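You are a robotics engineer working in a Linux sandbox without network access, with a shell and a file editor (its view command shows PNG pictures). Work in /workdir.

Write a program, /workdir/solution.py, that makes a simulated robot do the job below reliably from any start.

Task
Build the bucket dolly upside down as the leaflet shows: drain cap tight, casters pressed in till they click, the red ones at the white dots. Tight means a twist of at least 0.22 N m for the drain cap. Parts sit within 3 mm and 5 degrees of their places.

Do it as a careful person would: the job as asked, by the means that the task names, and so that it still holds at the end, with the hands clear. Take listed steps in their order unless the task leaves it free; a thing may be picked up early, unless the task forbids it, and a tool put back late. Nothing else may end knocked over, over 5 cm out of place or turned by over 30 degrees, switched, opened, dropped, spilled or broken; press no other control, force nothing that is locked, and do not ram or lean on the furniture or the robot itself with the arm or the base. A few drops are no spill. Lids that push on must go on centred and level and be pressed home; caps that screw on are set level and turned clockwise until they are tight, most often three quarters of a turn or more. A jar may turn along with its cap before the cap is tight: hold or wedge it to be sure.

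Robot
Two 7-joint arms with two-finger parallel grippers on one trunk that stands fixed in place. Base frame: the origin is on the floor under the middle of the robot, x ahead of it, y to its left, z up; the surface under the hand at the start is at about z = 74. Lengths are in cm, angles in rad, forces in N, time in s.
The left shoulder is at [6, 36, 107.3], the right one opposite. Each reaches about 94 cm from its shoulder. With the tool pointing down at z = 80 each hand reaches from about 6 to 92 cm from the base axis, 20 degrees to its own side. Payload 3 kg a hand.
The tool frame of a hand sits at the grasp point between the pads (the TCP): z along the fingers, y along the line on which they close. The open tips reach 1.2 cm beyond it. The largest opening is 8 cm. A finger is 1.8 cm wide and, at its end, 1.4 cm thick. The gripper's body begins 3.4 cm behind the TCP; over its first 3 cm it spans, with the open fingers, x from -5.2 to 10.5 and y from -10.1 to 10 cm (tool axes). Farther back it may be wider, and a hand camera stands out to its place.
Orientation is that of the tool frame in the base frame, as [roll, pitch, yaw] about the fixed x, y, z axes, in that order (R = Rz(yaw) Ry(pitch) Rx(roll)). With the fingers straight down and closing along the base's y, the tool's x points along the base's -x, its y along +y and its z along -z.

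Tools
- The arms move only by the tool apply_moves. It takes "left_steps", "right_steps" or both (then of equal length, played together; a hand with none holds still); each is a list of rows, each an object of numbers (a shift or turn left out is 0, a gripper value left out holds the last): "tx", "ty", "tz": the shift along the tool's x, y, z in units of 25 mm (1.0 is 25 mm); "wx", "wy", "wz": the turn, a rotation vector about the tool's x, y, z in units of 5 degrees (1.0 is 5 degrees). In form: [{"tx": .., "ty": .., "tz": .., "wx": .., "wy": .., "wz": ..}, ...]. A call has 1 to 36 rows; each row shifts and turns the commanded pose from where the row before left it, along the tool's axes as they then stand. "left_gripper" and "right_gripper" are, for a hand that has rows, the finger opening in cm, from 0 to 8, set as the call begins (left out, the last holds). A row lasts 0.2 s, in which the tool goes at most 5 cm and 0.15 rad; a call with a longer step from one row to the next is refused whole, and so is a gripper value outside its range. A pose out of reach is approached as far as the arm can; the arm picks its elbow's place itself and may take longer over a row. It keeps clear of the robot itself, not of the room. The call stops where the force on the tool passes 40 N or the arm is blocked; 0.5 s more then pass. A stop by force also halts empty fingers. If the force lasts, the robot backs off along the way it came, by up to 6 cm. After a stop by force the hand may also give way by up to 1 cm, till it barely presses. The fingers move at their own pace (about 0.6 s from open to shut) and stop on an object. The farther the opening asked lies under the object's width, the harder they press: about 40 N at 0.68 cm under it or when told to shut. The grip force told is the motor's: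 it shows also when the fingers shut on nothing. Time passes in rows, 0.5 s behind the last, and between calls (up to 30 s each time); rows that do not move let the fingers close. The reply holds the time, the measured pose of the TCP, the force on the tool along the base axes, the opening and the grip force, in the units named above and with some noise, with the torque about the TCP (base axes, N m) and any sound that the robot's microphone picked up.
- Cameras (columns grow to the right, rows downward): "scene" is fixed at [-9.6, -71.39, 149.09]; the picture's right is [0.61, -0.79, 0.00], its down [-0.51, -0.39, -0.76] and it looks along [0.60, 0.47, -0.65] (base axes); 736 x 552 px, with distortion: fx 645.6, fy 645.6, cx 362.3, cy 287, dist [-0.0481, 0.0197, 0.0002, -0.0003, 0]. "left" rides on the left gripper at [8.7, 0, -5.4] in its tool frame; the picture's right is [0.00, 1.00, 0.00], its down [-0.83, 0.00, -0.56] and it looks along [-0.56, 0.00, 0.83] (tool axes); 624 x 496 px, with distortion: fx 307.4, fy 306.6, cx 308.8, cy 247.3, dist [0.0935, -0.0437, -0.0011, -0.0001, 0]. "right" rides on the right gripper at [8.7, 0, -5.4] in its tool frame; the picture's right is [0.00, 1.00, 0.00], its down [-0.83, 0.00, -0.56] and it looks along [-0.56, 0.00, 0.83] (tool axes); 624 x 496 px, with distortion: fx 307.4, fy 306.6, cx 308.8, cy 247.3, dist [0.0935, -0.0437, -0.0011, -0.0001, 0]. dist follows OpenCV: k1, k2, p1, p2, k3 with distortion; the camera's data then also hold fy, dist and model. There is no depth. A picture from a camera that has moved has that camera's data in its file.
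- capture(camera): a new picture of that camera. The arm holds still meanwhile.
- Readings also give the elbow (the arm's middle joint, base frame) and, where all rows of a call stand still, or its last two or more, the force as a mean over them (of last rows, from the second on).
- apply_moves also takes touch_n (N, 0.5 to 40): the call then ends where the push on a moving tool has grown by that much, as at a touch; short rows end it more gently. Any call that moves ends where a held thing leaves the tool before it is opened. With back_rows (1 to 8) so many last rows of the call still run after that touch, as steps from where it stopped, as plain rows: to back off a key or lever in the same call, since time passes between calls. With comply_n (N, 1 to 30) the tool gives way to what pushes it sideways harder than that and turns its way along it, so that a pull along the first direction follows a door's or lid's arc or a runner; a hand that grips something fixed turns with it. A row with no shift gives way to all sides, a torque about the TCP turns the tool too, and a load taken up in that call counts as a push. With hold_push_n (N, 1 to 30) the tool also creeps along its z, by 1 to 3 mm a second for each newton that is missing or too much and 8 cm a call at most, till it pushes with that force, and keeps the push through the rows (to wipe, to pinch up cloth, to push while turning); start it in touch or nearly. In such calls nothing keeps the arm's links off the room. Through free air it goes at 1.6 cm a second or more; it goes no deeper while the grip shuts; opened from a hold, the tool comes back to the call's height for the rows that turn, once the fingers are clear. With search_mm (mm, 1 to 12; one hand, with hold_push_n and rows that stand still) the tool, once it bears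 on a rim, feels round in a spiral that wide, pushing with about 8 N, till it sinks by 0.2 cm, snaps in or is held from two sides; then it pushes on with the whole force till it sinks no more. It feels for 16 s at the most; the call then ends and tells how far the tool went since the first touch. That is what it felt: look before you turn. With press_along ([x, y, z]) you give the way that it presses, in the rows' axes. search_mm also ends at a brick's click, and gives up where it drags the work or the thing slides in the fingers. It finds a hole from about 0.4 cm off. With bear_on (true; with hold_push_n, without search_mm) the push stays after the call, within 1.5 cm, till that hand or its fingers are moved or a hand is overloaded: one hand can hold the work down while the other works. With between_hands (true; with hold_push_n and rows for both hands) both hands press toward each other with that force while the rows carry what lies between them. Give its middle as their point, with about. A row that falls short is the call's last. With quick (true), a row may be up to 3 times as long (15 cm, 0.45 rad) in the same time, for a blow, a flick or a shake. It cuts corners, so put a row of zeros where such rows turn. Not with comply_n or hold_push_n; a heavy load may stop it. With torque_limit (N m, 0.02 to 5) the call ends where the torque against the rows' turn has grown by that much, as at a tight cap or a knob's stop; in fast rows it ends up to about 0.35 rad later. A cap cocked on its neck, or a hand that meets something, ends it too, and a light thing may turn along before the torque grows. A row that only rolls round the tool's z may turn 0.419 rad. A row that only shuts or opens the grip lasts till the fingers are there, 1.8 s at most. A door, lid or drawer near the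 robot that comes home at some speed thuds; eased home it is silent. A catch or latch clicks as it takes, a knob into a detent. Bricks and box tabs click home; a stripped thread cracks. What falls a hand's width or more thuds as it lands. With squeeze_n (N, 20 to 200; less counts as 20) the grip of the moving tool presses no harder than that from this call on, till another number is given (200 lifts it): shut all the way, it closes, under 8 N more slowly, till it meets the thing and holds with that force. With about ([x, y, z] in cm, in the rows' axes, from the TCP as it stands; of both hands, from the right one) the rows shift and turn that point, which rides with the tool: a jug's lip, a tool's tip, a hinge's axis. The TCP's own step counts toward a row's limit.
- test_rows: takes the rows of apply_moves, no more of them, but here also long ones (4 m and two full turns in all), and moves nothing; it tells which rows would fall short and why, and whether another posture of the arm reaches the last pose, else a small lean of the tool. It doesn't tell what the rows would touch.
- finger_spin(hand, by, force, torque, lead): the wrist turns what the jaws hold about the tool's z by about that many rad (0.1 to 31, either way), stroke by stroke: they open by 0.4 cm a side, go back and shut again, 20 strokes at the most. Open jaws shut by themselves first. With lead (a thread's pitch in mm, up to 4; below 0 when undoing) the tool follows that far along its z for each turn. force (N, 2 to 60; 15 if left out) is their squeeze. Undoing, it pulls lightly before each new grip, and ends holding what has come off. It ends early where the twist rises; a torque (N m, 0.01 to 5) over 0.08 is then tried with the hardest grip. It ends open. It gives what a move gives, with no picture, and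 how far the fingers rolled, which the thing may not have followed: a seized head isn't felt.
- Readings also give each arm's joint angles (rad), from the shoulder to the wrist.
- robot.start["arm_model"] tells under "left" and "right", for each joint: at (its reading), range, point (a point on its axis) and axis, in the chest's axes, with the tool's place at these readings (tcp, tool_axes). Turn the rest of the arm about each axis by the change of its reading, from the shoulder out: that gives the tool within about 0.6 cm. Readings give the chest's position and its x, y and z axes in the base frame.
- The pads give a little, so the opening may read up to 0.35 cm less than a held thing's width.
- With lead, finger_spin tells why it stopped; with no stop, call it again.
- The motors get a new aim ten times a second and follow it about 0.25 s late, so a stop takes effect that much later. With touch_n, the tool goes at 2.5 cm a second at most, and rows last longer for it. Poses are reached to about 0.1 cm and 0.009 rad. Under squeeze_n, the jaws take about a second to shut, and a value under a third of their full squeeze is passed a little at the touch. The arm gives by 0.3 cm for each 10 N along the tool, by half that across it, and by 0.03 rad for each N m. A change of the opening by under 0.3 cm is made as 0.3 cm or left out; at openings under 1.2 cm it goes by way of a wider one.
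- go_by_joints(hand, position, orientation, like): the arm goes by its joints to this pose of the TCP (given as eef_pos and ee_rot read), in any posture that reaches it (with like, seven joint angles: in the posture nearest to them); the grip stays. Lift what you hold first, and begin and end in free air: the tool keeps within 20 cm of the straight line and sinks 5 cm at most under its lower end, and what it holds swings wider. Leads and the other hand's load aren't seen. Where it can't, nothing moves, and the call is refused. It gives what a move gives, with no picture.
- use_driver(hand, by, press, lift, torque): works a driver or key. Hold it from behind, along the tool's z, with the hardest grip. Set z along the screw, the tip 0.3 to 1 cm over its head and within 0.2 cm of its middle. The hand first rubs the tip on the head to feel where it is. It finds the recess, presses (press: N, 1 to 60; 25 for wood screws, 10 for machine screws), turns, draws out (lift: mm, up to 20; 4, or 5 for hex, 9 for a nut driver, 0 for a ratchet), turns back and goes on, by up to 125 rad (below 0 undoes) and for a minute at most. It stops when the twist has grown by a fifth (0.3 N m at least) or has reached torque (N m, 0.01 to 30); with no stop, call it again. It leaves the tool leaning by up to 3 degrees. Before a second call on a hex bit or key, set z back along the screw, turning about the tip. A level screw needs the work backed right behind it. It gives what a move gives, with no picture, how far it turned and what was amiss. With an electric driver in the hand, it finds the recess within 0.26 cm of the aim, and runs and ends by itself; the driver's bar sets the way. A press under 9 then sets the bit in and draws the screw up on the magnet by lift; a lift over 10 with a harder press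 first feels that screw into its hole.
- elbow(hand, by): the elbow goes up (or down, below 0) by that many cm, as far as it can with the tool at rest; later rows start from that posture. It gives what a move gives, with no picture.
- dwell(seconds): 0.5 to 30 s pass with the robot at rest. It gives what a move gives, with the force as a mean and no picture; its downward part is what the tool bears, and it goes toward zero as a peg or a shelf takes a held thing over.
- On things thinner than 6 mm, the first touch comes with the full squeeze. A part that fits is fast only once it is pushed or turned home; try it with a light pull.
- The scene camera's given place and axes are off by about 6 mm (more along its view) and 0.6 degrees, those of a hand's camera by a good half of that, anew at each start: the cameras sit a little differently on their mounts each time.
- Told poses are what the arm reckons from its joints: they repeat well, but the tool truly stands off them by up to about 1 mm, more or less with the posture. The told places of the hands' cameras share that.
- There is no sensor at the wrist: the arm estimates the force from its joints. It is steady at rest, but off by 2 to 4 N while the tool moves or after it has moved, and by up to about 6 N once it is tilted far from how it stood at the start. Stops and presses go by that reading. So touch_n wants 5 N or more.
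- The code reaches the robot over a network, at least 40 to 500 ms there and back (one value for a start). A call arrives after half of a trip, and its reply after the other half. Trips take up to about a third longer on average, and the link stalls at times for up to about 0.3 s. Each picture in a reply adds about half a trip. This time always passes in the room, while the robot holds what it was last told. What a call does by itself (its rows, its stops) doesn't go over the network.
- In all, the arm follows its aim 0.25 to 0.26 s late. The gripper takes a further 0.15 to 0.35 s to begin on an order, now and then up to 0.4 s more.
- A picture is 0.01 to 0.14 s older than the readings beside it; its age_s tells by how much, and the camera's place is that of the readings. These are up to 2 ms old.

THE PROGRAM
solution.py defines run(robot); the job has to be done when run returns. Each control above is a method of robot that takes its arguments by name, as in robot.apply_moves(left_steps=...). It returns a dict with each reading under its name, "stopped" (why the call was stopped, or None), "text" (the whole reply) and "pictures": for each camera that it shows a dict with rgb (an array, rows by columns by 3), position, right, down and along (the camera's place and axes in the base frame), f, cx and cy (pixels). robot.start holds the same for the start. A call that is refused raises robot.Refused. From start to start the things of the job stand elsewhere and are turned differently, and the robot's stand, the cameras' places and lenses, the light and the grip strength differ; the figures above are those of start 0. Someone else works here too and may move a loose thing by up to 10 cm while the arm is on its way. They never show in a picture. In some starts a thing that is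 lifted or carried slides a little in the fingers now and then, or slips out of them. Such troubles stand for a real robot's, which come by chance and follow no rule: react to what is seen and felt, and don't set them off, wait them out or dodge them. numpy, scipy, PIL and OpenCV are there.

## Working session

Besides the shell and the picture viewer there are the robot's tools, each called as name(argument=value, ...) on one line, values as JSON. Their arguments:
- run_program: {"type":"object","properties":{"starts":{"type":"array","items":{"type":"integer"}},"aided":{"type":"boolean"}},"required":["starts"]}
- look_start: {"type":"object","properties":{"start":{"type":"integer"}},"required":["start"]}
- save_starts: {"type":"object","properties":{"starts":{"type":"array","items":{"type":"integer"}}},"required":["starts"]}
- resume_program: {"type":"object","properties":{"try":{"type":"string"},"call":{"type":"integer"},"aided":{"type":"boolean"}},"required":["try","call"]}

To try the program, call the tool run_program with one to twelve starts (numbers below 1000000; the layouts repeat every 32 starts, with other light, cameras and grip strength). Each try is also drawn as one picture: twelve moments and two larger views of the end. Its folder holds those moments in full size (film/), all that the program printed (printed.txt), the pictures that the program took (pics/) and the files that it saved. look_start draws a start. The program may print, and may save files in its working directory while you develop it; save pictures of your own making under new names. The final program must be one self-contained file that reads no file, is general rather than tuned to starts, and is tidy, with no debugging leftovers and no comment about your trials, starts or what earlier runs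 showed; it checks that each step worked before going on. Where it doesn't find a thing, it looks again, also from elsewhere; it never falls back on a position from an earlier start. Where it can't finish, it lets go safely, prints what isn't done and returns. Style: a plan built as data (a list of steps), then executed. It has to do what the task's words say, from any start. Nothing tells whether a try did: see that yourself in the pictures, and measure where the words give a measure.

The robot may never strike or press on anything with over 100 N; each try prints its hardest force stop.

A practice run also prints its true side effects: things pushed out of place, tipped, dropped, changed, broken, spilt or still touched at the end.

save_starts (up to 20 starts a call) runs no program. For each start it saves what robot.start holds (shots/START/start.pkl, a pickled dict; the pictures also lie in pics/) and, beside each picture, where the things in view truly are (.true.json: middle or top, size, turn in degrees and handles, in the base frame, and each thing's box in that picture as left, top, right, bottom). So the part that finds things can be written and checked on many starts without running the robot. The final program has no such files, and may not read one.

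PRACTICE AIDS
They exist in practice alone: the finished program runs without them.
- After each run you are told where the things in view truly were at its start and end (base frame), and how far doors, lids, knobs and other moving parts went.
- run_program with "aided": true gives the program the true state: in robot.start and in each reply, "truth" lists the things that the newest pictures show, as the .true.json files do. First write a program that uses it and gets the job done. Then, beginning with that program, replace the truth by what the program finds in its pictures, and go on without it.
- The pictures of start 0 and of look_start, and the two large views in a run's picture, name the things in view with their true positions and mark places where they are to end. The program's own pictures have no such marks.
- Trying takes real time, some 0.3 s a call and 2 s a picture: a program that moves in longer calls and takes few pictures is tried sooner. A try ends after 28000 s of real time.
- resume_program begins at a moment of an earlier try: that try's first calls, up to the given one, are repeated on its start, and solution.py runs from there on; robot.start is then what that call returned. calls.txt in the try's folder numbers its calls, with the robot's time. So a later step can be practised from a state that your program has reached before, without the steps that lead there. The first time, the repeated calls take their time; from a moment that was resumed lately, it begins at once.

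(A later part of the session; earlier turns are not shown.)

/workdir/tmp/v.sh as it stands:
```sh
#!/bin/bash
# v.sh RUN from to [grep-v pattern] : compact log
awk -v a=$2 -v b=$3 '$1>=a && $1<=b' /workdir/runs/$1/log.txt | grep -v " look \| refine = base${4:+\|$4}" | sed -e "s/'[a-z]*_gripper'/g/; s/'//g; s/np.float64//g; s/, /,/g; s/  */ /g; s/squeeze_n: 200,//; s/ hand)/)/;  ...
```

```bash
cd /workdir; grep "carry_out: \|MISHAP\|sighted: \|FINAL" runs/032_start10/log.txt | tail -14 | cut -c1-220; tail -50 runs/032_start10/log.txt | cut -c1-260
```

```text
 349  carry_out: ===== sleeve into socket 3  real 910s cpu 120s
 361   sighted: sleeve at [ 83.6 -32.7  75.5] right cost 0.6 w2.49/3.79 lean 0,0 -> base [56.8  3.  77.9]
 386  carry_out: ===== sleeve into socket 4  real 1007s cpu 131s
 386   sighted: sleeve at [ 89.  -12.9  75.5] right cost 6.1 w2.49/3.79 lean 22,22 -> base [ 56.7 -13.6  78. ]
 402  carry_out: ===== sleeve into socket 5  real 1053s cpu 138s
 402   sighted: sleeve at [ 62.6 -34.2  75.5] right cost 2.8 w0.00/0.00 lean 0,0 -> table [ 65.8 -37.4  77. ]
 410  carry_out: ===== sleeve into socket 5  real 1076s cpu 143s
 422   sighted: sleeve at [ 65.4 -36.8  75.5] right cost 2.5 w0.00/0.00 lean 0,0 -> table [ 69.6 -35.1  77. ]
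 430  carry_out: ===== sleeve into socket 5  real 1126s cpu 157s
 442   sighted: sleeve at [ 69.2 -35.2  75.5] right cost 2.6 w0.00/0.00 lean 0,0 -> table [ 73.7 -35.2  77. ]
 451  carry_out: ===== sleeve into socket 5  real 1176s cpu 171s
 481   MISHAP there is no way to take a sleeve
 481  carry_out: ===== sleeve into socket 5  real 1247s cpu 208s
 530  FINAL bum78.2 sle79.5 bum78.2 sle79.5 bum78.2 sle79.5 bum78.2 sle79.5 bum78.2 sle75.5 str79.2 gas77.8 cas78.3/-4 cas78.8/-90 cas75.5/145 cas75.5/-178 baseyaw -0.5
 529    examine: sleeve r0.37 [98.03, 19.37, 75.07] up[-0.1, 0.99, 0.07] yaw-29.3 
 529  Traceback (most recent call last):
  File "solution.py", line 2382, in run
    _run(robot)
    ~~~~^^^^^^^
  File "solution.py", line 2268, in run
    while undone and persist(cell, TRIES, carry_out, undone[0]):
                     ~~~~~~~^^^^^^^^^^^^^^^^^^^^^^^^^^^^^^^^^^^
  File "solution.py", line 2249, in persist
    if action(cell, *arguments):
       ~~~~~~^^^^^^^^^^^^^^^^^^
  File "solution.py", line 2318, in g
    try: r = f(*a, **k)
             ~^^^^^^^^^
  File "solution.py", line 2217, in carry_out
    cell.seek()
    ~~~~~~~~~^^
  File "solution.py", line 2318, in g
    try: r = f(*a, **k)
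             ~^^^^^^^^^
  File "solution.py", line 1712, in seek
    self.take_stock(kind, views, True)
    ~~~~~~~~~~~~~~~^^^^^^^^^^^^^^^^^^^
  File "solution.py", line 1697, in take_stock
    thing = thing if thing.rating > SURE and kind not in CASTERS else self.examine(thing)
                                                                      ~~~~~~~~~~~~^^^^^^^
  File "solution.py", line 2318, in g
    try: r = f(*a, **k)
             ~^^^^^^^^^
  File "solution.py", line 1685, in examine
    fits = [rested(refine(kind, thing.T, views, NEARBY, screens(self.things, spot)), views, self.things, self.table),
                   ~~~~~~^^^^^^^^^^^^^^^^^^^^^^^^^^^^^^^^^^^^^^^^^^^^^^^^^^^^^^^^^^
  File "solution.py", line 2318, in g
    try: r = f(*a, **k)
             ~^^^^^^^^^
  File "solution.py", line 819, in refine
    far = climb(kind, turn(steps[:, 3:] @ axes.T) @ T[:3, :3], apply(T, kind.anchor) + steps[:, :3] @ axes.T, views,
                stride, spread, (24, 12, 6, 4), others, axes)
  File "solution.py", line 800, in climb
    fitted = [fit(kind.model, pose(p[i] - R[i] @ kind.anchor, R[i]), views, spread, (4, 3, 2, 1.5), others, axes) for i in tried]
              ~~~^^^^^^^^^^^^^^^^^^^^^^^^^^^^^^^^^^^^^^^^^^^^^^^^^^^^^^^^^^^^^^^^^^^^^^^^^^^^^^^^^^^^^^^^^^^^^^^^
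  File "solution.py", line 2350, in fit
    r = _fit(model, T, views, *a, **k); who = sys._getframe(1).f_code.co_name
  File "solution.py", line 536, in fit
    points, offsets, slopes, weights = (np.concatenate(column) for column in zip(
    ^^^^^^^^^^^^^^^^^^^^^^^^^^^^^^^^
ValueError: not enough values to unpack (expected 4, got 0)

 530  FINAL bum78.2 sle79.5 bum78.2 sle79.5 bum78.2 sle79.5 bum78.2 sle79.5 bum78.2 sle75.5 str79.2 gas77.8 cas78.3/-4 cas78.8/-90 cas75.5/145 cas75.5/-178 baseyaw -0.5
 530  end real 1399s cpu 270s rss 505
```

```bash
cd /workdir; grep "carry_out: \|MISHAP\|sighted: \|FINAL" runs/032_start11/log.txt | tail -14 | cut -c1-220; cat tmp/w.sh
```

```text
 409  carry_out: ===== sleeve into socket 5  real 997s cpu 124s
 409   sighted: sleeve at [85.2 -5.3 75.5] right cost 3.5 w2.49/3.79 lean 22,22 -> base [ 68.  -14.5  77.9]
 425  carry_out: ===== red caster into socket 3  real 1036s cpu 126s
 425   sighted: red caster at [59.  25.  78.9] left cost 0.5 w3.00/4.30 lean 0,0 -> base [51.6  7.  78.6]
 447  carry_out: ===== red caster into socket 4  real 1115s cpu 130s
 447   sighted: red caster at [90.5 34.1 75.5] left cost 19.7 w6.24/7.54 lean 30,29 -> table [64.1 42.  75.5]
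 463  carry_out: ===== red caster into socket 4  real 1138s cpu 132s
 463   sighted: red caster at [64.8 46.7 75.5] left cost 15.2 w5.00/6.30 lean 0,0 -> table [66.5 42.1 75.5]
 479  carry_out: ===== red caster into socket 4  real 1161s cpu 134s
 479   sighted: red caster at [65.  46.6 75.5] left cost 9.2 w5.00/6.30 lean 45,44 -> base [51.9 -9.5 78.6]
 488     MISHAP the left hand was stopped on its way: stopped in row 5 (left hand): the held thing left the tool; the commanded pose is now the measured one
 489  carry_out: ===== red caster into socket 4  real 1173s cpu 136s
 566   MISHAP no red caster is to be seen
 568  FINAL bum78.2 sle79.5 bum78.2 sle79.5 bum78.2 sle79.5 bum78.2 sle79.5 bum78.2 sle79.5 str79.2 gas77.8 cas75.5/-148 cas78.3/147 cas83.1/-88 cas1.5/-71 baseyaw 1.5
#!/bin/bash
# very compact log
W=220 /workdir/tmp/v.sh $1 $2 $3 "refine =${4:+\|$4}" | sed -E 's/ q\[[^]]*\]//; s/stopped in row/row/; s/\{touch_n: ([0-9]+)\}/t\1/; s/ t[0-9]+\.[0-9]+ / /; s/ \((left|right)\): TOUCH/T/; s/ Mz[-0-9.]+//' | cut -c1-${C:-140}
```

```bash
cd /workdir; C=200 tmp/w.sh 032_start11 447 500; ls runs/032_start11 runs/032_start11/film
```

```text
 447 . l5 p[51.45,5.67,88.49] F[-1.0,-0.4,-1.1] w4.31 
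 447 carry_out: ===== red caster into socket 4 real 1115s cpu 130s
 447 sighted: red caster at [90.5 34.1 75.5] left cost 19.7 w6.24/7.54 lean 30,29 -> table [64.1 42. 75.5]
 448 . l17 {g: 7.54} p[90.3,35.63,86.38] F[-2.9,3.1,0.0] w7.5 
 450 . l3 {g: 7.54} p[90.25,27.53,86.6] F[-3.6,1.6,0.6] w7.5 
 451 locate = True red caster r0.62 [91.18,29.42,75.5] up[0.19,0.98,-0.0] yaw168.8 TRUTH d[-0.07,0.08,-0.0] tilt91 yaw168.0
 451 sighted = True
 451 take: 
 452 . l6 {g: 7.54} p[90.15,35.62,78.82] F[-1.2,0.9,0.9] w7.5 
 453 . l1 p[90.29,35.57,78.83] F[-2.1,1.4,0.8] w7.5 
 454 . l8 t8 p[90.19,35.55,76.52] F[-0.6,-0.3,-0.7] w7.5 
 455 . l1 {g: 0.0} p[90.19,35.57,76.52] F[-0.1,-0.1,-0.9] w5.94 
 455 set_down: 
 455 enter: 
 456 . l8 t20 p[90.27,35.57,79.48] F[-4.3,2.5,-4.0] w5.94 
 456 aim = [65.12,48.25,76.53] up[0.35,-0.35,-0.87] yaw135.0 HELD 
 457 . l12 p[65.09,48.05,79.83] F[-1.9,1.5,-2.4] w5.94 
 458 . l1 p[65.19,48.14,80.02] F[-2.3,1.3,-1.8] w5.94 
 459 . l28 t7 p[65.23,48.11,76.52] F[-2.2,1.0,0.3] w5.94 row 27T 
 460 . l1 {g: 7.54} p[65.23,48.11,76.53] F[-2.0,1.1,0.2] w7.53 
 461 . l5 p[65.19,48.03,80.0] F[-1.7,2.4,-1.7] w7.53 
 462 . l3 p[65.15,48.14,86.55] F[-1.8,2.2,-2.9] w7.53 
 463 locate = True red caster r0.63 [63.68,42.1,75.5] up[0.55,0.83,-0.0] yaw146.6 TRUTH d[-0.06,0.16,-0.0] tilt91 yaw147.0
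 463 carry_out: ===== red caster into socket 4 real 1138s cpu 132s
 463 sighted: red caster at [64.8 46.7 75.5] left cost 15.2 w5.00/6.30 lean 0,0 -> table [66.5 42.1 75.5]
 464 . l19 {g: 6.3} p[66.13,48.27,81.96] F[-4.1,-1.3,-0.6] w6.33 
 466 . l3 {g: 6.3} p[71.77,42.67,81.86] F[-2.5,-1.8,-0.6] w6.33 
 467 locate = True red caster r0.70 [63.77,41.99,75.5] up[0.54,0.84,-0.0] yaw147.3 TRUTH d[-0.03,0.07,-0.0] tilt91 yaw147.0
 467 sighted = True
 467 take: 
 468 . l5 {g: 6.3} p[66.04,48.2,78.42] F[-1.0,-0.3,-1.1] w6.33 
 469 . l9 t8 p[66.05,48.25,75.9] F[-2.1,-0.5,-0.2] w6.33 
 470 . l1 {g: 0.0} p[66.03,48.24,75.85] F[-3.3,0.2,-1.2] w4.93 
 470 set_down: 
 470 enter: 
 471 . l8 t20 p[66.01,48.21,78.82] F[-2.5,0.4,-2.4] w4.93 
 471 aim = [65.04,48.54,75.97] up[0.0,0.0,-1.0] yaw-90.0 HELD 
 472 . l6 p[65.19,48.68,79.38] F[-3.4,0.4,-1.4] w4.93 
 473 . l1 p[65.16,48.68,79.29] F[-2.9,0.1,-1.3] w4.93 
 474 . l1 p[65.11,48.63,79.34] F[-2.1,-0.8,-2.6] w4.93 
 475 . l27 t7 p[65.11,48.65,75.85] F[-1.1,1.6,0.5] w4.93 row 26T 
 476 . l1 {g: 6.3} p[65.11,48.65,75.85] F[-0.9,1.2,0.7] w6.33 
 477 . l5 p[65.06,48.64,79.36] F[-1.7,0.5,-1.0] w6.33 
 478 . l2 p[65.16,48.61,81.81] F[-1.6,-0.6,-1.8] w6.33 
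 479 locate = True red caster r0.63 [66.66,42.19,75.5] up[-0.01,1.0,-0.0] yaw-179.2 TRUTH d[-0.05,0.12,-0.0] tilt91 yaw-180.0
 479 carry_out: ===== red caster into socket 4 real 1161s cpu 134s
 479 sighted: red caster at [65. 46.6 75.5] left cost 9.2 w5.00/6.30 lean 45,44 -> base [51.9 -9.5 78.6]
 480 . l7 {g: 6.3} p[65.11,48.96,81.74] F[-4.8,2.0,-1.6] w6.33 
 482 . l3 {g: 6.3} p[70.8,54.53,81.67] F[-4.3,1.0,-2.0] w6.33 
 483 locate = True red caster r0.79 [66.63,42.2,75.5] up[-0.0,1.0,-0.0] yaw-179.7 TRUTH d[-0.03,0.14,0.0] tilt91 yaw-180.0
 483 sighted = True
 483 take: 
 484 . l5 {g: 6.3} p[65.23,48.88,78.51] F[-4.5,1.0,-2.3] w6.33 
 485 . l10 t8 p[65.23,48.94,75.71] F[-3.6,-0.6,-1.4] w6.33 
 486 . l1 {g: 0.0} p[65.25,48.94,75.71] F[-3.6,-0.4,-1.1] w4.93 
 486 enter: 
 487 . l8 t20 p[65.26,48.93,78.73] F[-3.9,1.9,-3.0] w4.93 
 488 . l36 p[65.22,48.92,94.26] F[-3.5,-0.1,-2.0] w3.78 heard: thud;row 5 (left): the held thing left the tool heard: thud
 488 MISHAP the left hand was stopped on its way: row 5 (left): the held thing left the tool; the commanded pose is now the measured one
 489 . r0 {seconds: 1.5} p[56.25,-60.01,110.12] F[-1.5,0.6,-0.4] w3.81 heard: thud,thud,thud heard: thud,thud,thud
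 489 carry_out: ===== red caster into socket 4 real 1173s cpu 136s
 489 seek: [(red caster,1)]
 490 . l6 {g: 8.0} p[65.21,42.87,96.61] F[-2.3,-0.1,-1.7] w8.01 
 492 . l15 {g: 8.0} p[55.91,46.6,95.1] F[-2.1,-1.2,0.5] w8.01 
 494 . l19 {g: 8.0} p[66.9,49.85,96.54] F[-3.6,0.7,-1.0] w8.01 
 495 find_all = red caster 
 496 . l25 {g: 8.0} p[51.91,55.98,103.53] F[-2.4,-1.1,-0.7] w8.01 
 498 . l7 {g: 8.0} p[76.0,52.99,103.56] F[-2.8,-0.8,-0.4] w8.01 
 500 . l8 {g: 8.0} p[76.1,23.03,103.58] F[-2.9,0.7,1.3] w8.01 
runs/032_start11:
calls.txt
film
film.png
log.txt
looks.pkl
pics
printed.txt
solution.py
state0075.pkl
state0095.pkl
state0126.pkl
state0131.pkl
state0144.pkl
state0146.pkl
state0205.pkl
state0223.pkl
state0259.pkl
state0286.pkl
state0319.pkl
state0337.pkl
state0353.pkl
state0375.pkl
state0392.pkl
state0409.pkl
state0425.pkl
state0447.pkl
state0463.pkl
state0479.pkl
state0489.pkl

runs/032_start11/film:
00_0s.png
01_21s.png
02_60s.png
03_87s.png
04_198s.png
05_268s.png
06_374s.png
07_472s.png
08_652s.png
09_806s.png
10_1044s.png
11_1112s.png
```

View /workdir/runs/032_start11/film.png

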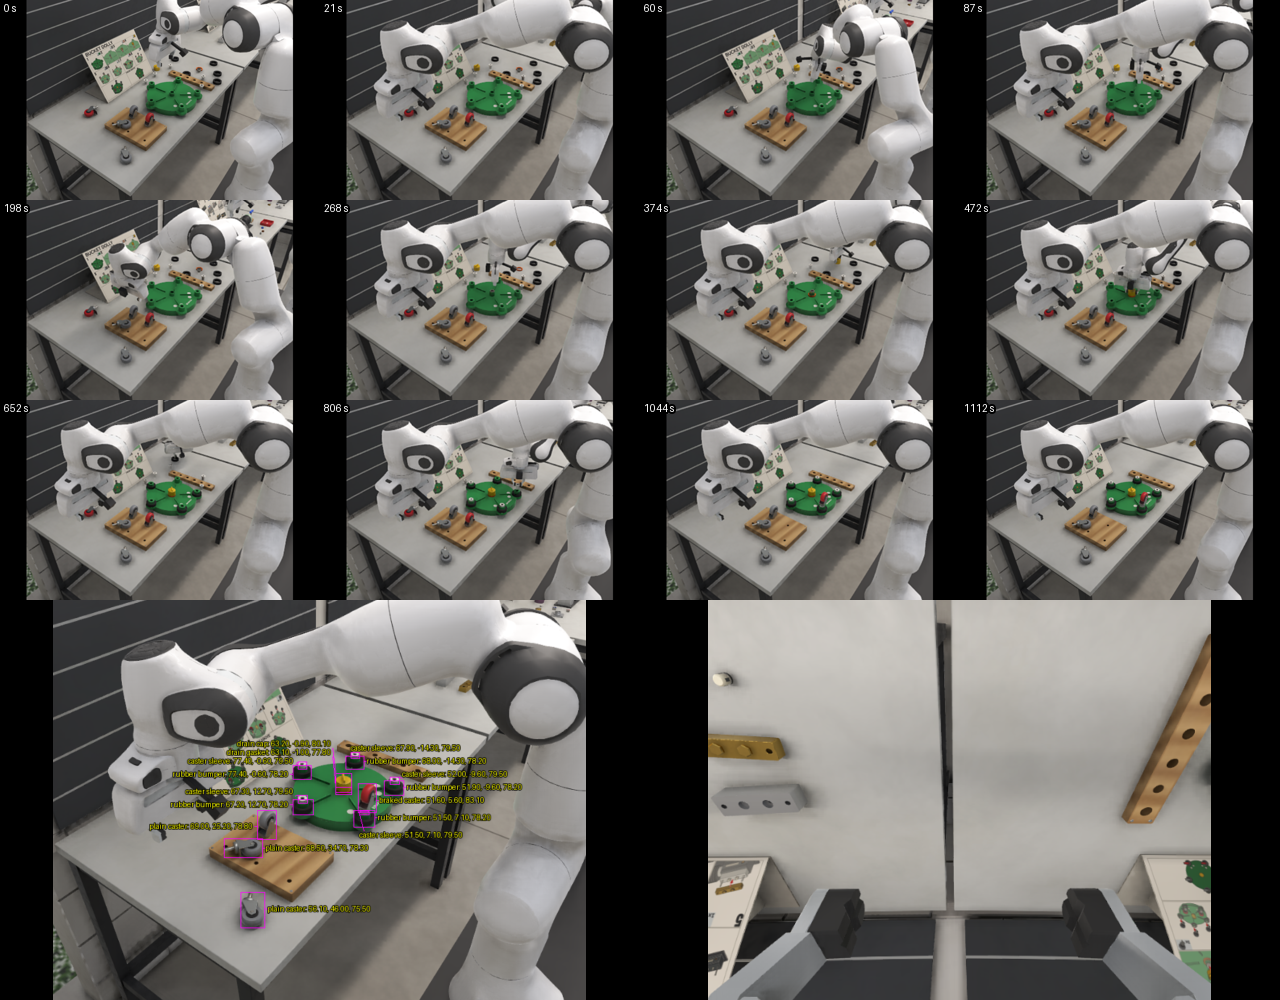

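```bash
cd /workdir; grep "carry_out: \|MISHAP\|sighted: " runs/032_start10/log.txt | sed -n 8,24p | cut -c1-170; C=190 tmp/w.sh 032_start10 430 530 | grep -v "^ *[0-9]* \. r[0-9]* {g: 8" | head -70
```

```text
 190  carry_out: ===== bumper over socket 1  real 625s cpu 100s
 190   sighted: bumper at [ 61.2 -46.3  74.8] right cost 2.7 w1.18/2.48 lean 8,8 -> base [82.6 -5.8 77.4]
 210  carry_out: ===== bumper over socket 2  real 657s cpu 103s
 210   sighted: bumper at [ 74.7 -40.2  74.8] right cost 1.6 w1.15/2.45 lean 0,0 -> base [72.9  7.8 77.4]
 227  carry_out: ===== bumper over socket 3  real 691s cpu 105s
 227   sighted: bumper at [ 64.9 -38.   74.8] right cost 1.5 w1.15/2.45 lean 0,0 -> base [57.   2.7 77.4]
 249  carry_out: ===== bumper over socket 4  real 729s cpu 108s
 249   sighted: bumper at [ 58.  -57.9  74.8] right cost 1.6 w1.15/2.45 lean 0,0 -> base [ 56.9 -14.   77.4]
 277  carry_out: ===== bumper over socket 5  real 769s cpu 110s
 277   sighted: bumper at [ 56.4 -37.7  74.8] right cost 2.0 w1.18/2.48 lean 8,8 -> base [ 72.9 -19.3  77.4]
 311  carry_out: ===== sleeve into socket 1  real 826s cpu 114s
 311   sighted: sleeve at [ 52.6 -48.3  75.5] right cost 1.8 w2.49/3.79 lean 11,11 -> base [82.6 -5.5 77.9]
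 326  carry_out: ===== sleeve into socket 2  real 862s cpu 116s
 326   sighted: sleeve at [ 77.7 -59.2  75.5] right cost 1.4 w2.49/3.79 lean 11,11 -> base [72.7  8.  77.9]
 341  carry_out: ===== sleeve into socket 3  real 898s cpu 119s
 341   sighted: sleeve at [ 70.6 -53.2  75.5] right cost 0.5 w2.49/3.79 lean 0,0 -> base [56.8  3.  77.9]
 348     MISHAP the right hand was stopped on its way: stopped in row 8 (right hand): the held thing left the tool; the commanded pose is now the measured one
 430 . r7 p[69.76,-35.0,81.44] F[1.0,-1.7,-0.6] w0.0 
 430 carry_out: ===== sleeve into socket 5 real 1126s cpu 157s
 430 seek: [(sleeve,1)]
 436 find_all = sleeve [ 69. -35. 75.]r0.30
 436 examine: sleeve r0.30 [69.18,-35.25,76.98] up[0.0,0.0,-1.0] yaw-178.1 TRUTH d[-0.13,0.05,-0.01] tilt180 yaw-19.0
 442 examine = sleeve r0.38 [69.19,-35.23,76.98] up[-0.0,0.0,-1.0] yaw-178.1 TRUTH d[-0.11,0.07,-0.01] tilt180 yaw-19.0
 442 sighted: sleeve at [ 69.2 -35.2 75.5] right cost 2.6 w0.00/0.00 lean 0,0 -> table [ 73.7 -35.2 77. ]
 443 . r15 {g: 0.0} p[69.16,-35.23,84.08] F[0.3,-1.8,-0.6] w0.0 
 445 . r3 {g: 0.0} p[69.21,-43.25,84.04] F[2.0,-1.8,-0.3] w0.0 
 446 locate = True sleeve r0.38 [69.17,-35.26,76.98] up[0.0,0.0,-1.0] yaw-178.1 TRUTH d[-0.13,0.04,-0.01] tilt180 yaw-19.0
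 446 sighted = True
 446 draw_out: 
 447 . r3 {g: 0.0} p[69.18,-35.1,81.35] F[2.6,-0.6,-0.4] w0.0 
 448 . r1 p[69.24,-35.19,81.45] F[1.2,-1.1,0.5] w0.0 
 449 . r36 t6 p[69.25,-35.15,78.2] F[0.0,-0.6,-0.5] w0.0 row 35T 
 450 . r20 t22 p[73.8,-35.2,78.16] F[-0.4,-2.3,6.3] w0.0 
 451 . r7 p[73.78,-35.23,81.42] F[0.7,-1.3,-1.5] w0.0 
 451 carry_out: ===== sleeve into socket 5 real 1176s cpu 171s
 451 seek: [(sleeve,1)]
 457 find_all = sleeve [ 73. -35. 75.]r0.32
 457 examine: sleeve r0.32 [73.17,-35.22,76.98] up[-0.0,0.0,-1.0] yaw-177.6 TRUTH d[-0.14,-0.02,-0.01] tilt180 yaw-19.0
 463 examine = None
 464 . r15 p[56.07,-60.07,109.92] F[1.1,-0.7,0.3] w8.0 
 465 . l8 {g: 8.0} p[51.76,56.13,103.66] F[0.0,0.6,0.6] w7.97 
 467 . l7 {g: 8.0} p[75.84,53.07,103.64] F[1.7,-0.6,0.0] w7.97 
 469 . l8 {g: 8.0} p[75.63,23.01,103.54] F[1.0,0.7,0.1] w7.97 
 471 . l7 {g: 8.0} p[51.75,26.2,103.67] F[-1.7,-2.3,-1.4] w7.97 
 473 . l9 p[56.08,60.07,110.01] F[-0.3,0.2,-0.4] w7.97 
 481 find_all = sleeve 
 481 find_all = sleeve [98. 21. 75.]r0.54 [ 73. -35. 75.]r0.38 [49. 51. 75.]r0.26
 481 MISHAP there is no way to take a sleeve
 481 carry_out: ===== sleeve into socket 5 real 1247s cpu 208s
 481 seek: [(sleeve,1)]
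 482 . r8 p[56.07,-60.08,109.88] F[0.2,-0.5,-0.5] w8.0 
 483 . l12 {g: 8.0} p[84.67,28.56,91.44] F[0.4,0.0,-1.1] w7.97 
 485 . l6 {g: 8.0} p[82.59,20.99,91.47] F[2.4,-0.7,-0.7] w7.97 
 487 . l7 {g: 8.0} p[84.53,13.45,91.36] F[1.2,-1.3,-0.2] w7.97 
 488 find_all = sleeve 
 489 . l13 {g: 8.0} p[51.87,34.14,103.61] F[-0.6,1.2,-0.7] w7.97 
 491 . l7 {g: 8.0} p[75.94,31.13,103.62] F[-1.2,1.0,-0.1] w7.97 
 493 . l8 {g: 8.0} p[70.45,3.78,103.68] F[1.4,-0.6,-0.6] w7.97 
 495 . l6 {g: 8.0} p[51.85,4.22,103.6] F[0.2,0.7,-1.2] w7.97 
 497 . l14 p[56.15,60.04,110.17] F[0.2,-1.2,0.3] w7.97 
 505 find_all = sleeve 
 505 find_all = sleeve [ 73. -35. 75.]r0.30
 505 examine: sleeve r0.30 [73.21,-35.27,76.98] up[0.0,0.0,-1.0] yaw-177.1 TRUTH d[-0.1,-0.07,-0.01] tilt180 yaw-19.0
 511 examine = None
 512 . r19 p[55.95,-60.08,109.91] F[0.5,-0.3,-0.6] w8.0 
 513 . l5 {g: 8.0} p[48.97,45.12,103.66] F[-0.5,1.4,-1.4] w7.97 
 515 . l7 {g: 8.0} p[73.11,42.05,103.61] F[-0.1,0.9,-0.3] w7.97 
 517 . l8 {g: 8.0} p[73.05,12.05,103.57] F[-0.5,2.1,-1.3] w7.97 
 519 . l7 {g: 8.0} p[49.01,15.2,103.68] F[-1.0,0.4,1.0] w7.97 
 521 . l12 p[56.09,60.12,110.05] F[-0.7,0.3,0.7] w7.97 
 529 find_all = sleeve 
 529 find_all = sleeve [98. 21. 75.]r0.37 [ 49. -69. 75.]r0.37 [96. -0. 75.]r0.33
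 529 examine: sleeve r0.37 [98.03,19.37,75.07] up[-0.1,0.99,0.07] yaw-29.3 
 529 Traceback (most recent call last):
 530 FINAL bum78.2 sle79.5 bum78.2 sle79.5 bum78.2 sle79.5 bum78.2 sle79.5 bum78.2 sle75.5 str79.2 gas77.8 cas78.3/-4 cas78.8/-90 cas75.5/145 cas75.5/-178 baseyaw -0.5
 530 end real 1399s cpu 270s rss 505
```

```bash
cd /workdir; cat src/f_planning.py
```

```text
# ------------------------------------------------------------------ room to move

def thinned(points, step):
    return points[np.unique(np.round(points / step), axis=0, return_index=True)[1]]


def jaw_points(points):
    """Points of the shut fingers, each with the share of the opening by which it moves along y."""
    side = np.sign(points[:, 1])
    return np.c_[points - 0.5 * side[:, None] * Y, 0.5 * side]


FINGER_SKIN = finger_model(1.0).surface(0.45)
TIPS = jaw_points(thinned(FINGER_SKIN[FINGER_SKIN[:, 2] > -0.5], 0.3))
LINKS = jaw_points(thinned(FINGER_SKIN[FINGER_SKIN[:, 2] <= -0.5], 0.6))
HAND_SKIN = HAND.surface(1.1)
HAND_SKIN = HAND_SKIN[HAND.distance(HAND_SKIN) > -0.05]
BODY = np.vstack([HAND_SKIN[HAND_SKIN[:, 2] > -5], thinned(HAND_SKIN[HAND_SKIN[:, 2] <= -5], 2.0)])
WALL, SIDES = 104, (-74, 68)  # the hands keep before the wall, and high outside of the work's span of y


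class Relief:
    """The heights of the table and of the things on it, as seen from above."""

    CELL, CORNER, SHAPE = 0.2, np.array([0, -110]), (640, 1100)
    MARGINS = (0.2, 0.45, 0.9, 1.6)

    def __init__(self, things, table):
        heights = np.full(self.SHAPE, table, np.float32)
        points = np.vstack([table * Z] + [apply(thing.T, thing.kind.skin) for thing in things])
        points = points[np.argsort(points[:, 2])]
        i, j = np.round((points[:, :2] - self.CORNER) / self.CELL).astype(int).clip(0, np.array(self.SHAPE) - 1).T
        heights[i, j] = np.maximum(points[:, 2], table)
        x, y = (self.CORNER[k] + self.CELL * np.arange(self.SHAPE[k]) for k in (0, 1))
        heights[:, (y < SIDES[0]) | (y > SIDES[1])] = table + 8
        heights[x > WALL] = table + 100
        sizes = [2 * round(margin / self.CELL) + 1 for margin in self.MARGINS]
        self.grown = np.stack([cv2.dilate(heights, cv2.getStructuringElement(cv2.MORPH_ELLIPSE, (n, n))) for n in sizes], -1)

    def lifts(self, poses, points, openings=0.0):
        """For each pose and each margin, how far it has to rise for the points to clear everything."""
        spread = poses[:, :3, 1:2] * np.broadcast_to(openings, len(poses))[:, None, None]
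        maps = np.concatenate([poses[:, :3, :3], spread, poses[:, :3, 3:]], 2)
        maps[:, :2, 4] -= self.CORNER
        maps[:, :2] /= self.CELL
        points = np.c_[points, np.zeros((len(points), 4 - points.shape[1])), np.ones(len(points))].T.astype(np.float32)
        found = [np.zeros((0, len(self.MARGINS)))]
        for i in range(0, len(poses), 500):
            x, y, z = (maps[i:i + 500, k].astype(np.float32) @ points for k in range(3))
            heights = cv2.remap(self.grown, y, x, cv2.INTER_NEAREST, borderMode=cv2.BORDER_REPLICATE)
            found.append(np.stack([(heights[..., k] - z).max(1) for k in range(len(self.MARGINS))], 1))
        return np.vstack(found)

    def lift(self, T, points, margin, opening=0.0):
        return float(self.lifts(T[None], points, opening)[0, self.MARGINS.index(margin)])


def raised(poses, by):
    poses = np.array(poses)
    poses[..., 2, 3] += by
    return poses


# ------------------------------------------------------------------ grasps

GRASP = np.dtype([("tool", float, (4, 4)),  # in the thing's frame
                  ("width", float), ("wide", float),  # the opening on the thing, and on the way to it
                  ("cost", float),
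                  ("exact", bool),  # holds the thing well enough to fit it
                  ("straight", bool)])  # steep enough to press or screw it on
FLIP = pose(R=turn(np.pi * Z))


def grasp_rows(tool, width, cost, exact, straight, plays=(0.65, 0.35)):
    """One grasp with the hand either way round, with ample and with scant play."""
    return [(tool @ flip, width, width + 2 * play, cost + 1.2 * (play < plays[0]), exact, straight)
            for flip in (pose(), FLIP) for play in plays if width + 2 * play < 8]


def pinch(skin, point, closing, lean, depth):
    """The tool's pose and opening for a grasp near a point of a rigid thing; None if it would not hold."""
    along = turn(closing * lean) @ unit(closing[2] * closing - Z if abs(closing[2]) < 0.99 else X)
    tool = pose(point - depth * along, np.stack([np.cross(closing, along), closing, along], 1))
    x, y, z = apply(inverse(tool), skin).T
    off = np.maximum(np.abs(x) - 0.9, np.abs(z - PAD) - 0.87)  # how far outside the pads' outline
    firm, touched, passed = y[off < -0.25], y[off < 0], y[(np.abs(x) < 1.05) & (z < 1.3)]
    if len(firm) < 8 or z[np.abs(x) < 2.6].min() < -2.9:
        return None
    low, high = touched.min(), touched.max()
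    if max(high - firm.max(), firm.min() - low) > 0.13 or max(passed.max() - high, low - passed.min()) > 0.16:
        return None
    contacts = [np.c_[x, z][(off < 0) & (np.abs(y - side) < 0.08)] for side in (low, high)]
    if np.any((contacts[0].min(0) - contacts[1].max(0) > 0.2 * (high - low)) | (contacts[1].min(0) - contacts[0].max(0) > 0.2 * (high - low))):
        return None
    return tool @ pose((low + high) / 2 * Y), high - low


def pinches(model, points, closings, leans, depths, cost, exact=True, steep=0.0):
    skin, rows = thinned(model.surface(0.12), 0.12), []
    for point, closing, lean, depth in itertools.product(points, closings, leans, depths):
        found = pinch(skin, np.array(point, float), unit(closing), lean, depth)
        if found:
            rows += grasp_rows(*found, cost + 0.6 * abs(depth - depths[0]), exact, abs(lean) < steep)
    return rows


def peg_grasps(model, head, foot):
    leans = np.arange(-15, 17) * np.pi / 16
    return (pinches(model, [head * Z], [Y], leans[leans >= 0], (0.68, 0.9), 0, steep=0.01)
            + pinches(model, [foot * Z], [Y], leans[leans > 1], (0.5,), 1.0)
            + pinches(model, [model.middle], [Z], (0,), (0.5,), 2.0, False))


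def ring_grasps(model, outer, inner, height, gap):
    """Soft rings are taken by their wall, with the fingertips a gap over their foot; one on its edge by its faces."""
    rows = pinches(model, [model.middle - (outer + inner) / 2 * X], [Z], (0, -0.5, 0.5), (0.3,), 1.5, False)
    pad = np.stack(np.meshgrid(np.linspace(-0.9, 0.9, 19), [0], np.linspace(-0.6, 1.15, 19)), -1).reshape(-1, 3)
    for lean in (0, 0.15, -0.15, 0.3, -0.3, 0.45, -0.45, 0.6, -0.6, 0.8, -0.8):
        R = turn(lean * Y) @ DOWN
        points = pad @ R.T
        rise = gap - points[:, 2].min()
        within = points[points[:, 2] + rise < height, 0]
        bore = np.sqrt(inner ** 2 - (np.ptp(within) / 2) ** 2)
        rows += grasp_rows(pose((-(within.min() + within.max()) / 2, (outer + bore) / 2, rise), R), outer - bore,
                           0, abs(lean) < 0.5, False)
    return rows


def caster_grasps(model):
    """Across the axle or the wheel to fit it; anywhere else to get it out of a tight place."""
    leans = np.arange(-11, 13) * np.pi / 12
    spine = [WHEEL, WHEEL + 1.3 * X, WHEEL - 1.3 * X, (0.8, 0, 5.2), (0.5, 0, 3.8), (0, 0, 2.75), (0, 0, 1.2)]
    across = [turn(slant * Y) @ turn(tilt * Z) @ X for slant in np.arange(12) * np.pi / 12 for tilt in (0, -0.2, 0.2)]
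    flat = leans[np.abs(np.abs(leans) - np.pi / 2) < 0.8]
    return (pinches(model, [WHEEL], [Y], leans, (0.2,), 0, steep=0.55) + pinches(model, [WHEEL], [X], leans, (0.45,), 0.5, steep=0.55)
            + pinches(model, spine, [Y], leans, (0.45, 1.5, 2.3), 1.5, False)
            + pinches(model, spine[:1] + spine[3:], across, flat, (0.45, 1.2), 1.5, False))


@cache
def grasps_of(kind):
    makers = {K_STRAINER: lambda: peg_grasps(STRAINER, 2.0, 0.5), K_SLEEVE: lambda: peg_grasps(SLEEVE, 2.62, 0.9),
              K_CAP: lambda: peg_grasps(CAP, 1.92, 0.9),
              K_GASKET: lambda: ring_grasps(GASKET, 2.18, 1.69, 0.8, 0.3),
              K_BUMPER: lambda: ring_grasps(BUMPER, 2.7, 1.79, 1.6, 0.75),
              K_RED: lambda: caster_grasps(RED_CASTER), K_GREY: lambda: caster_grasps(GREY_CASTER)}
    return np.array(makers[kind](), GRASP).view(np.recarray)


# ------------------------------------------------------------------ choosing a move

HOVER = 9.0  # the hand comes in this far over a grasp
HANDLING = 5.0  # the cost of setting a thing down on the way
TURNS = np.array([pose(R=R) for R in spins(24)])
# How far over its seat a thing may be let go.
FALLS = {K_STRAINER: 0.9, K_SLEEVE: 1.1, K_CAP: 0.1, K_GASKET: 3.5, K_BUMPER: 2.5, K_RED: 1.0, K_GREY: 1.0}


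@dataclass
class Berth:
    """A place for a thing: its pose in the frame of the base or a rack, or else on the table."""
    local: np.ndarray
    host: Thing = None

    @property
    def T(self):
        return self.local if self.host is None else self.host.T @ self.local


@dataclass
class Move:
    """One hand takes a thing with a grasp and sets it down in a berth; with no width, it draws the thing there."""
    cost: float
    arm: Arm
    thing: Thing
    grasp: np.ndarray  # the tool in the thing's frame
    width: float
    wide: float
    exact: bool
    straight: bool
    berth: Berth
    goal: np.ndarray  # the tool in the berth's frame


def stance_costs(arm, tools, narrow, wide, relief, fall=0.0):
    """The drawbacks of tool poses by reach and room; the fingertips may have to stop up to a fall short."""
    costs = np.full(len(tools), np.inf)
    lean = np.arccos(np.clip(-tools[:, 2, 2], -1, 1))
    ok = np.flatnonzero((lean < 1.0) & (np.abs(tools[:, 2, 1]) < 0.7))
    cost = 1.5 * lean[ok] + 2.5 * lean[ok] ** 2 + 6 * tools[ok, 2, 1] ** 2 + arm.strain(tools[ok]) + arm.strain(raised(tools[ok], HOVER))
    ok, cost = ok[cost < np.inf], cost[cost < np.inf]
    tips = np.maximum(relief.lifts(tools[ok], TIPS, wide[ok]), relief.lifts(tools[ok], TIPS, narrow[ok]))
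    short = tips[:, 0].clip(0) if fall else np.zeros(len(ok))
    cost += np.where(tips[:, 0] > fall, np.inf, 0.5 * short) if fall else np.where(tips > -0.1, (np.inf, 2, 0.6, 0.15), 0).sum(1)
    for points, gap, charges in ((LINKS, 0.2, (np.inf, 1.5, 0.4, 0.1)), (BODY, 0.3, (np.inf, 4, 1.5, 0.5))):
        ok, cost, short = (values[cost < np.inf] for values in (ok, cost, short))
        cost += np.where(relief.lifts(raised(tools[ok], short), points, wide[ok]) > -gap, charges, 0).sum(1)
    costs[ok] = cost + arm.charges(tools[ok])
    return costs


def poking(point):
    """Tool poses, plumb and leaning, in which the fingertips' lowest edge stands on a point."""
    turns = np.concatenate([spins(24) @ turn(lean * Y) @ DOWN for lean in (0, 0.25, -0.25, 0.5, -0.5)])
    return np.array([pose(point - R @ (-0.9 * np.sign(round(R[2, 0], 3)), 0, 1.15), R) for R in turns])


class Planner:
    """Chooses the next move for one thing: straight to its seat, or by way of rests on the table or a rack."""

    SLANTS = np.array([0 * X, 0.2 * Y, -0.2 * Y, 0.4 * Y, -0.4 * Y, 0.25 * X, -0.25 * X])  # to let a thing tip into a rest

    def __init__(self, cell, thing, foreseen=(), ignored=()):
        self.cell, self.thing, self.kind = cell, thing, thing.kind
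        self.others = [other for other in cell.things if other is not thing and other not in ignored]
        self.relief = Relief(self.others + list(foreseen), cell.table)
        self.turns = TURNS[:1] if self.kind in CASTERS else TURNS  # those that make no difference to the thing
        self.grasps = grasps_of(self.kind)
        take, tools = self.options(thing.T, self.turns)
        take += self.grasps.cost + (np.inf if self.is_covered() else 0)
        kept = self.grasps.exact | (take.min(0) < np.sort(take.min(0))[:60][-1])
        self.grasps, self.take, self.take_tools = self.grasps[kept], take[:, kept], tools[:, kept]

    def is_covered(self):
        """Whether another loose thing lies on this one."""
        return any(other.middle[2] > self.thing.middle[2] + 0.8 and other.T[2, 2] < 0.95
                   and other.distance(self.thing.points).min() < 0.3
                   for other in self.others if other in self.cell.loose)

    def stances(self, T, local, fall=0.0):
        """For each arm, the costs of holding the thing at T with rows of tool poses, one for each grasp."""
        narrow, wide = np.tile(self.grasps.width, len(local)), np.tile(self.grasps.wide, len(local))
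        tools = (T @ local).reshape(-1, 4, 4)
        return np.array([stance_costs(arm, tools, narrow, wide, self.relief, fall).reshape(len(local), -1) for arm in self.cell.arms])

    def options(self, T, turns, fall=0.0, charges=0.0, slants=SLANTS[:1]):
        """For each arm and grasp: the least cost of holding the thing at T, and the tool in the thing's frame."""
        local = np.concatenate([turns[:, None] @ self.grasps.tool @ pose(R=turn(slant)) for slant in slants])
        costs = self.stances(T, local, fall) + charges + np.repeat(8 * np.linalg.norm(slants, axis=1), len(turns))[:, None]
        return costs.min(1), local[costs.argmin(1), np.arange(len(self.grasps))]

    def swivels(self, seat):
        """For each arm, each yaw of a caster in its socket and each grasp: the cost of turning it home and pressing it."""
        costs = self.stances(seat.T, TURNS[:, None] @ self.grasps.tool) + np.where(self.grasps.straight, 0, np.inf)
        onward = np.maximum(np.maximum.accumulate(costs[:, ::-1], 1)[:, ::-1], costs[:, :1])
        return np.minimum(np.maximum.accumulate(costs, 1), onward)

    def seat_options(self, seat):
        """A caster is pressed in the yaw of its seat; one that is set in otherwise has to be taken once more."""
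        charges = np.tile(np.where(self.grasps.straight if self.kind is K_CAP else self.grasps.exact, 0, np.inf), (len(TURNS), 1))
        if self.kind in CASTERS:
            charges += 0.5 * HANDLING + (self.swivels(seat) + self.grasps.cost).min((0, 2))[:, None]
            charges[0, self.grasps.straight] = 0
        return self.options(seat.T, TURNS, FALLS[self.kind], charges)

    def rests(self, apart):
        """Free places where the thing may be set down on the way, in attitudes in which it stays or, a ring, falls flat."""
        model, up, found = self.kind.model, self.thing.T[2, :3], []
        if self.kind in CASTERS:
            lying = attitudes([max(CASTER_UPS, key=up.dot)], 12)
        else:
            aslant = attitudes([X + (0.7 if self.kind in RINGS else 0.12) * Z], 8)
            lying = np.concatenate([UPRIGHT, aslant]) if up[2] < 0.7 else UPRIGHT
        for spot in self.cell.free_spots(self.relief, self.thing.middle, apart):
            found += [Berth(pose(spot - R @ model.middle * (1, 1, 0) - (model.points @ R[2]).min() * Z, R)) for R in lying]
        for rack in [other for other in self.others if other.kind is K_CASTER_RACK and self.kind in CASTERS]:
            berths = (Berth(pose(hole, R), rack) for hole in CASTER_HOLES for R in spins(12))
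            found += [berth for berth in berths if np.linalg.norm(berth.T[:2, 3] - self.thing.middle[:2]) > apart
                      and self.relief.lift(berth.T, model.points[model.points[:, 2] > STEM + 0.2], 0.9) < 0]
        return found

    def best(self, onward, berths, goals):
        i = np.unravel_index((self.take + onward).argmin(), onward.shape)
        grasp = self.grasps[i[1]]
        return Move(self.take[i] + onward[i], self.cell.arms[i[0]], self.thing, self.take_tools[i], grasp.width, grasp.wide,
                    grasp.exact, grasp.straight, berths[i], goals[i])

    def direct(self, seat):
        onward, goals = self.seat_options(seat)
        if self.thing.berth and self.kind in CASTERS:
            onward = self.swivels(seat)[:, np.argmax((seat.T @ TURNS)[:, :3, 0] @ self.thing.T[:3, 0])]
            goals = np.broadcast_to(self.grasps.tool, goals.shape)
        return self.best(onward, np.full(onward.shape, seat), goals)

    def roundabout(self, seat, aside=0.0):
        """The first of up to four moves to the seat; with aside, it ends in a rest at least so far away."""
        onward, goals = self.seat_options(seat)
        berths, rests = np.full(onward.shape, seat), self.rests(aside)
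        if not rests or self.take.min() == np.inf:
            return self.best(onward + (np.inf if aside else 0), berths, goals)
        settled = [stood(rest.T, rest.T[:3, 3] * (1, 1, 0) + self.cell.table * Z) if self.kind in RINGS else rest.T for rest in rests]
        takes = puts = [self.options(T, self.turns) for T in settled]
        if max(rest.T[2, :3] @ self.thing.T[2, :3] for rest in rests) < 0.99 or self.thing.T[2, 2] < 0.7 and self.kind not in CASTERS:
            puts = [self.options(raised(rest.T, 0.3), self.turns, slants=self.SLANTS) if rest.host is None else both
                    for rest, both in zip(rests, takes)]
        rough = np.where(self.grasps.exact, 0, np.inf)
        take = np.array([costs for costs, _ in takes]) + self.grasps.cost + rough
        put = np.array([costs + (0 if rest.host is None else 1.5 + rough) for (costs, _), rest in zip(puts, rests)])
        for _ in range(3):
            via = put + (take + onward).min((1, 2))[:, None, None] + HANDLING
            better = via.min(0) < (np.inf if aside else onward)
            for i in map(tuple, np.argwhere(better)):
                r = via.argmin(0)[i]
                berths[i], goals[i] = rests[r], puts[r][1][i]
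            onward = np.minimum(onward, via.min(0))
        return self.best(via.min(0) if aside else onward, berths, goals)

    def dragging(self):
        """The move that draws a thing which cannot be gripped toward more room, under the shut fingertips."""
        thing, ways, (low, high) = self.thing, 4.5 * around(16), np.array(self.cell.span).T
        slides = np.array([shifted(thing.T, share * way) for way in ways for share in (0.25, 0.5, 0.75, 1)])
        crowding = self.relief.lifts(slides, self.kind.model.points).clip(0, 3).reshape(len(ways), -1).mean(1)
        ends = (thing.middle + ways)[:, :2]
        crowding += 0.3 * np.linalg.norm(ends - ends.clip(low, high), axis=1) + 0.01 * np.linalg.norm(ends - (low + high) / 2, axis=1)
        points = thing.points[self.relief.lifts(np.array([pose(point) for point in thing.points]), 0 * Z[None])[:, 0] < 0]
        tops = thinned(points[points[:, 2] > points[:, 2].max(initial=0) - 0.15], 0.6)
        tops = sorted(tops, key=lambda top: np.linalg.norm(top - thing.middle))[:12] or [thing.middle]
        tools = np.concatenate([poking(top) @ pose(side * Y) for top in tops for side in (0, 0.9, -0.9)])
        shut, moves = np.zeros(len(tools)), []
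        for arm, k in itertools.product(self.cell.arms, np.argsort(crowding)[:3]):
            costs = sum(stance_costs(arm, pose(share * ways[k]) @ tools, shut, shut, self.relief) for share in (0, 0.5, 1)) / 3
            costs += np.linalg.norm((tools[:, :3, 3] + 1.15 * tools[:, :3, 2] - thing.middle)[:, :2], axis=1) / 3
            grasp = inverse(thing.T) @ tools[costs.argmin()]
            moves.append(Move(costs.min() + 8 * crowding[k], arm, thing, grasp, 0, 0, False, False, Berth(shifted(thing.T, ways[k])), grasp))
        return min(moves, key=lambda move: move.cost)
```

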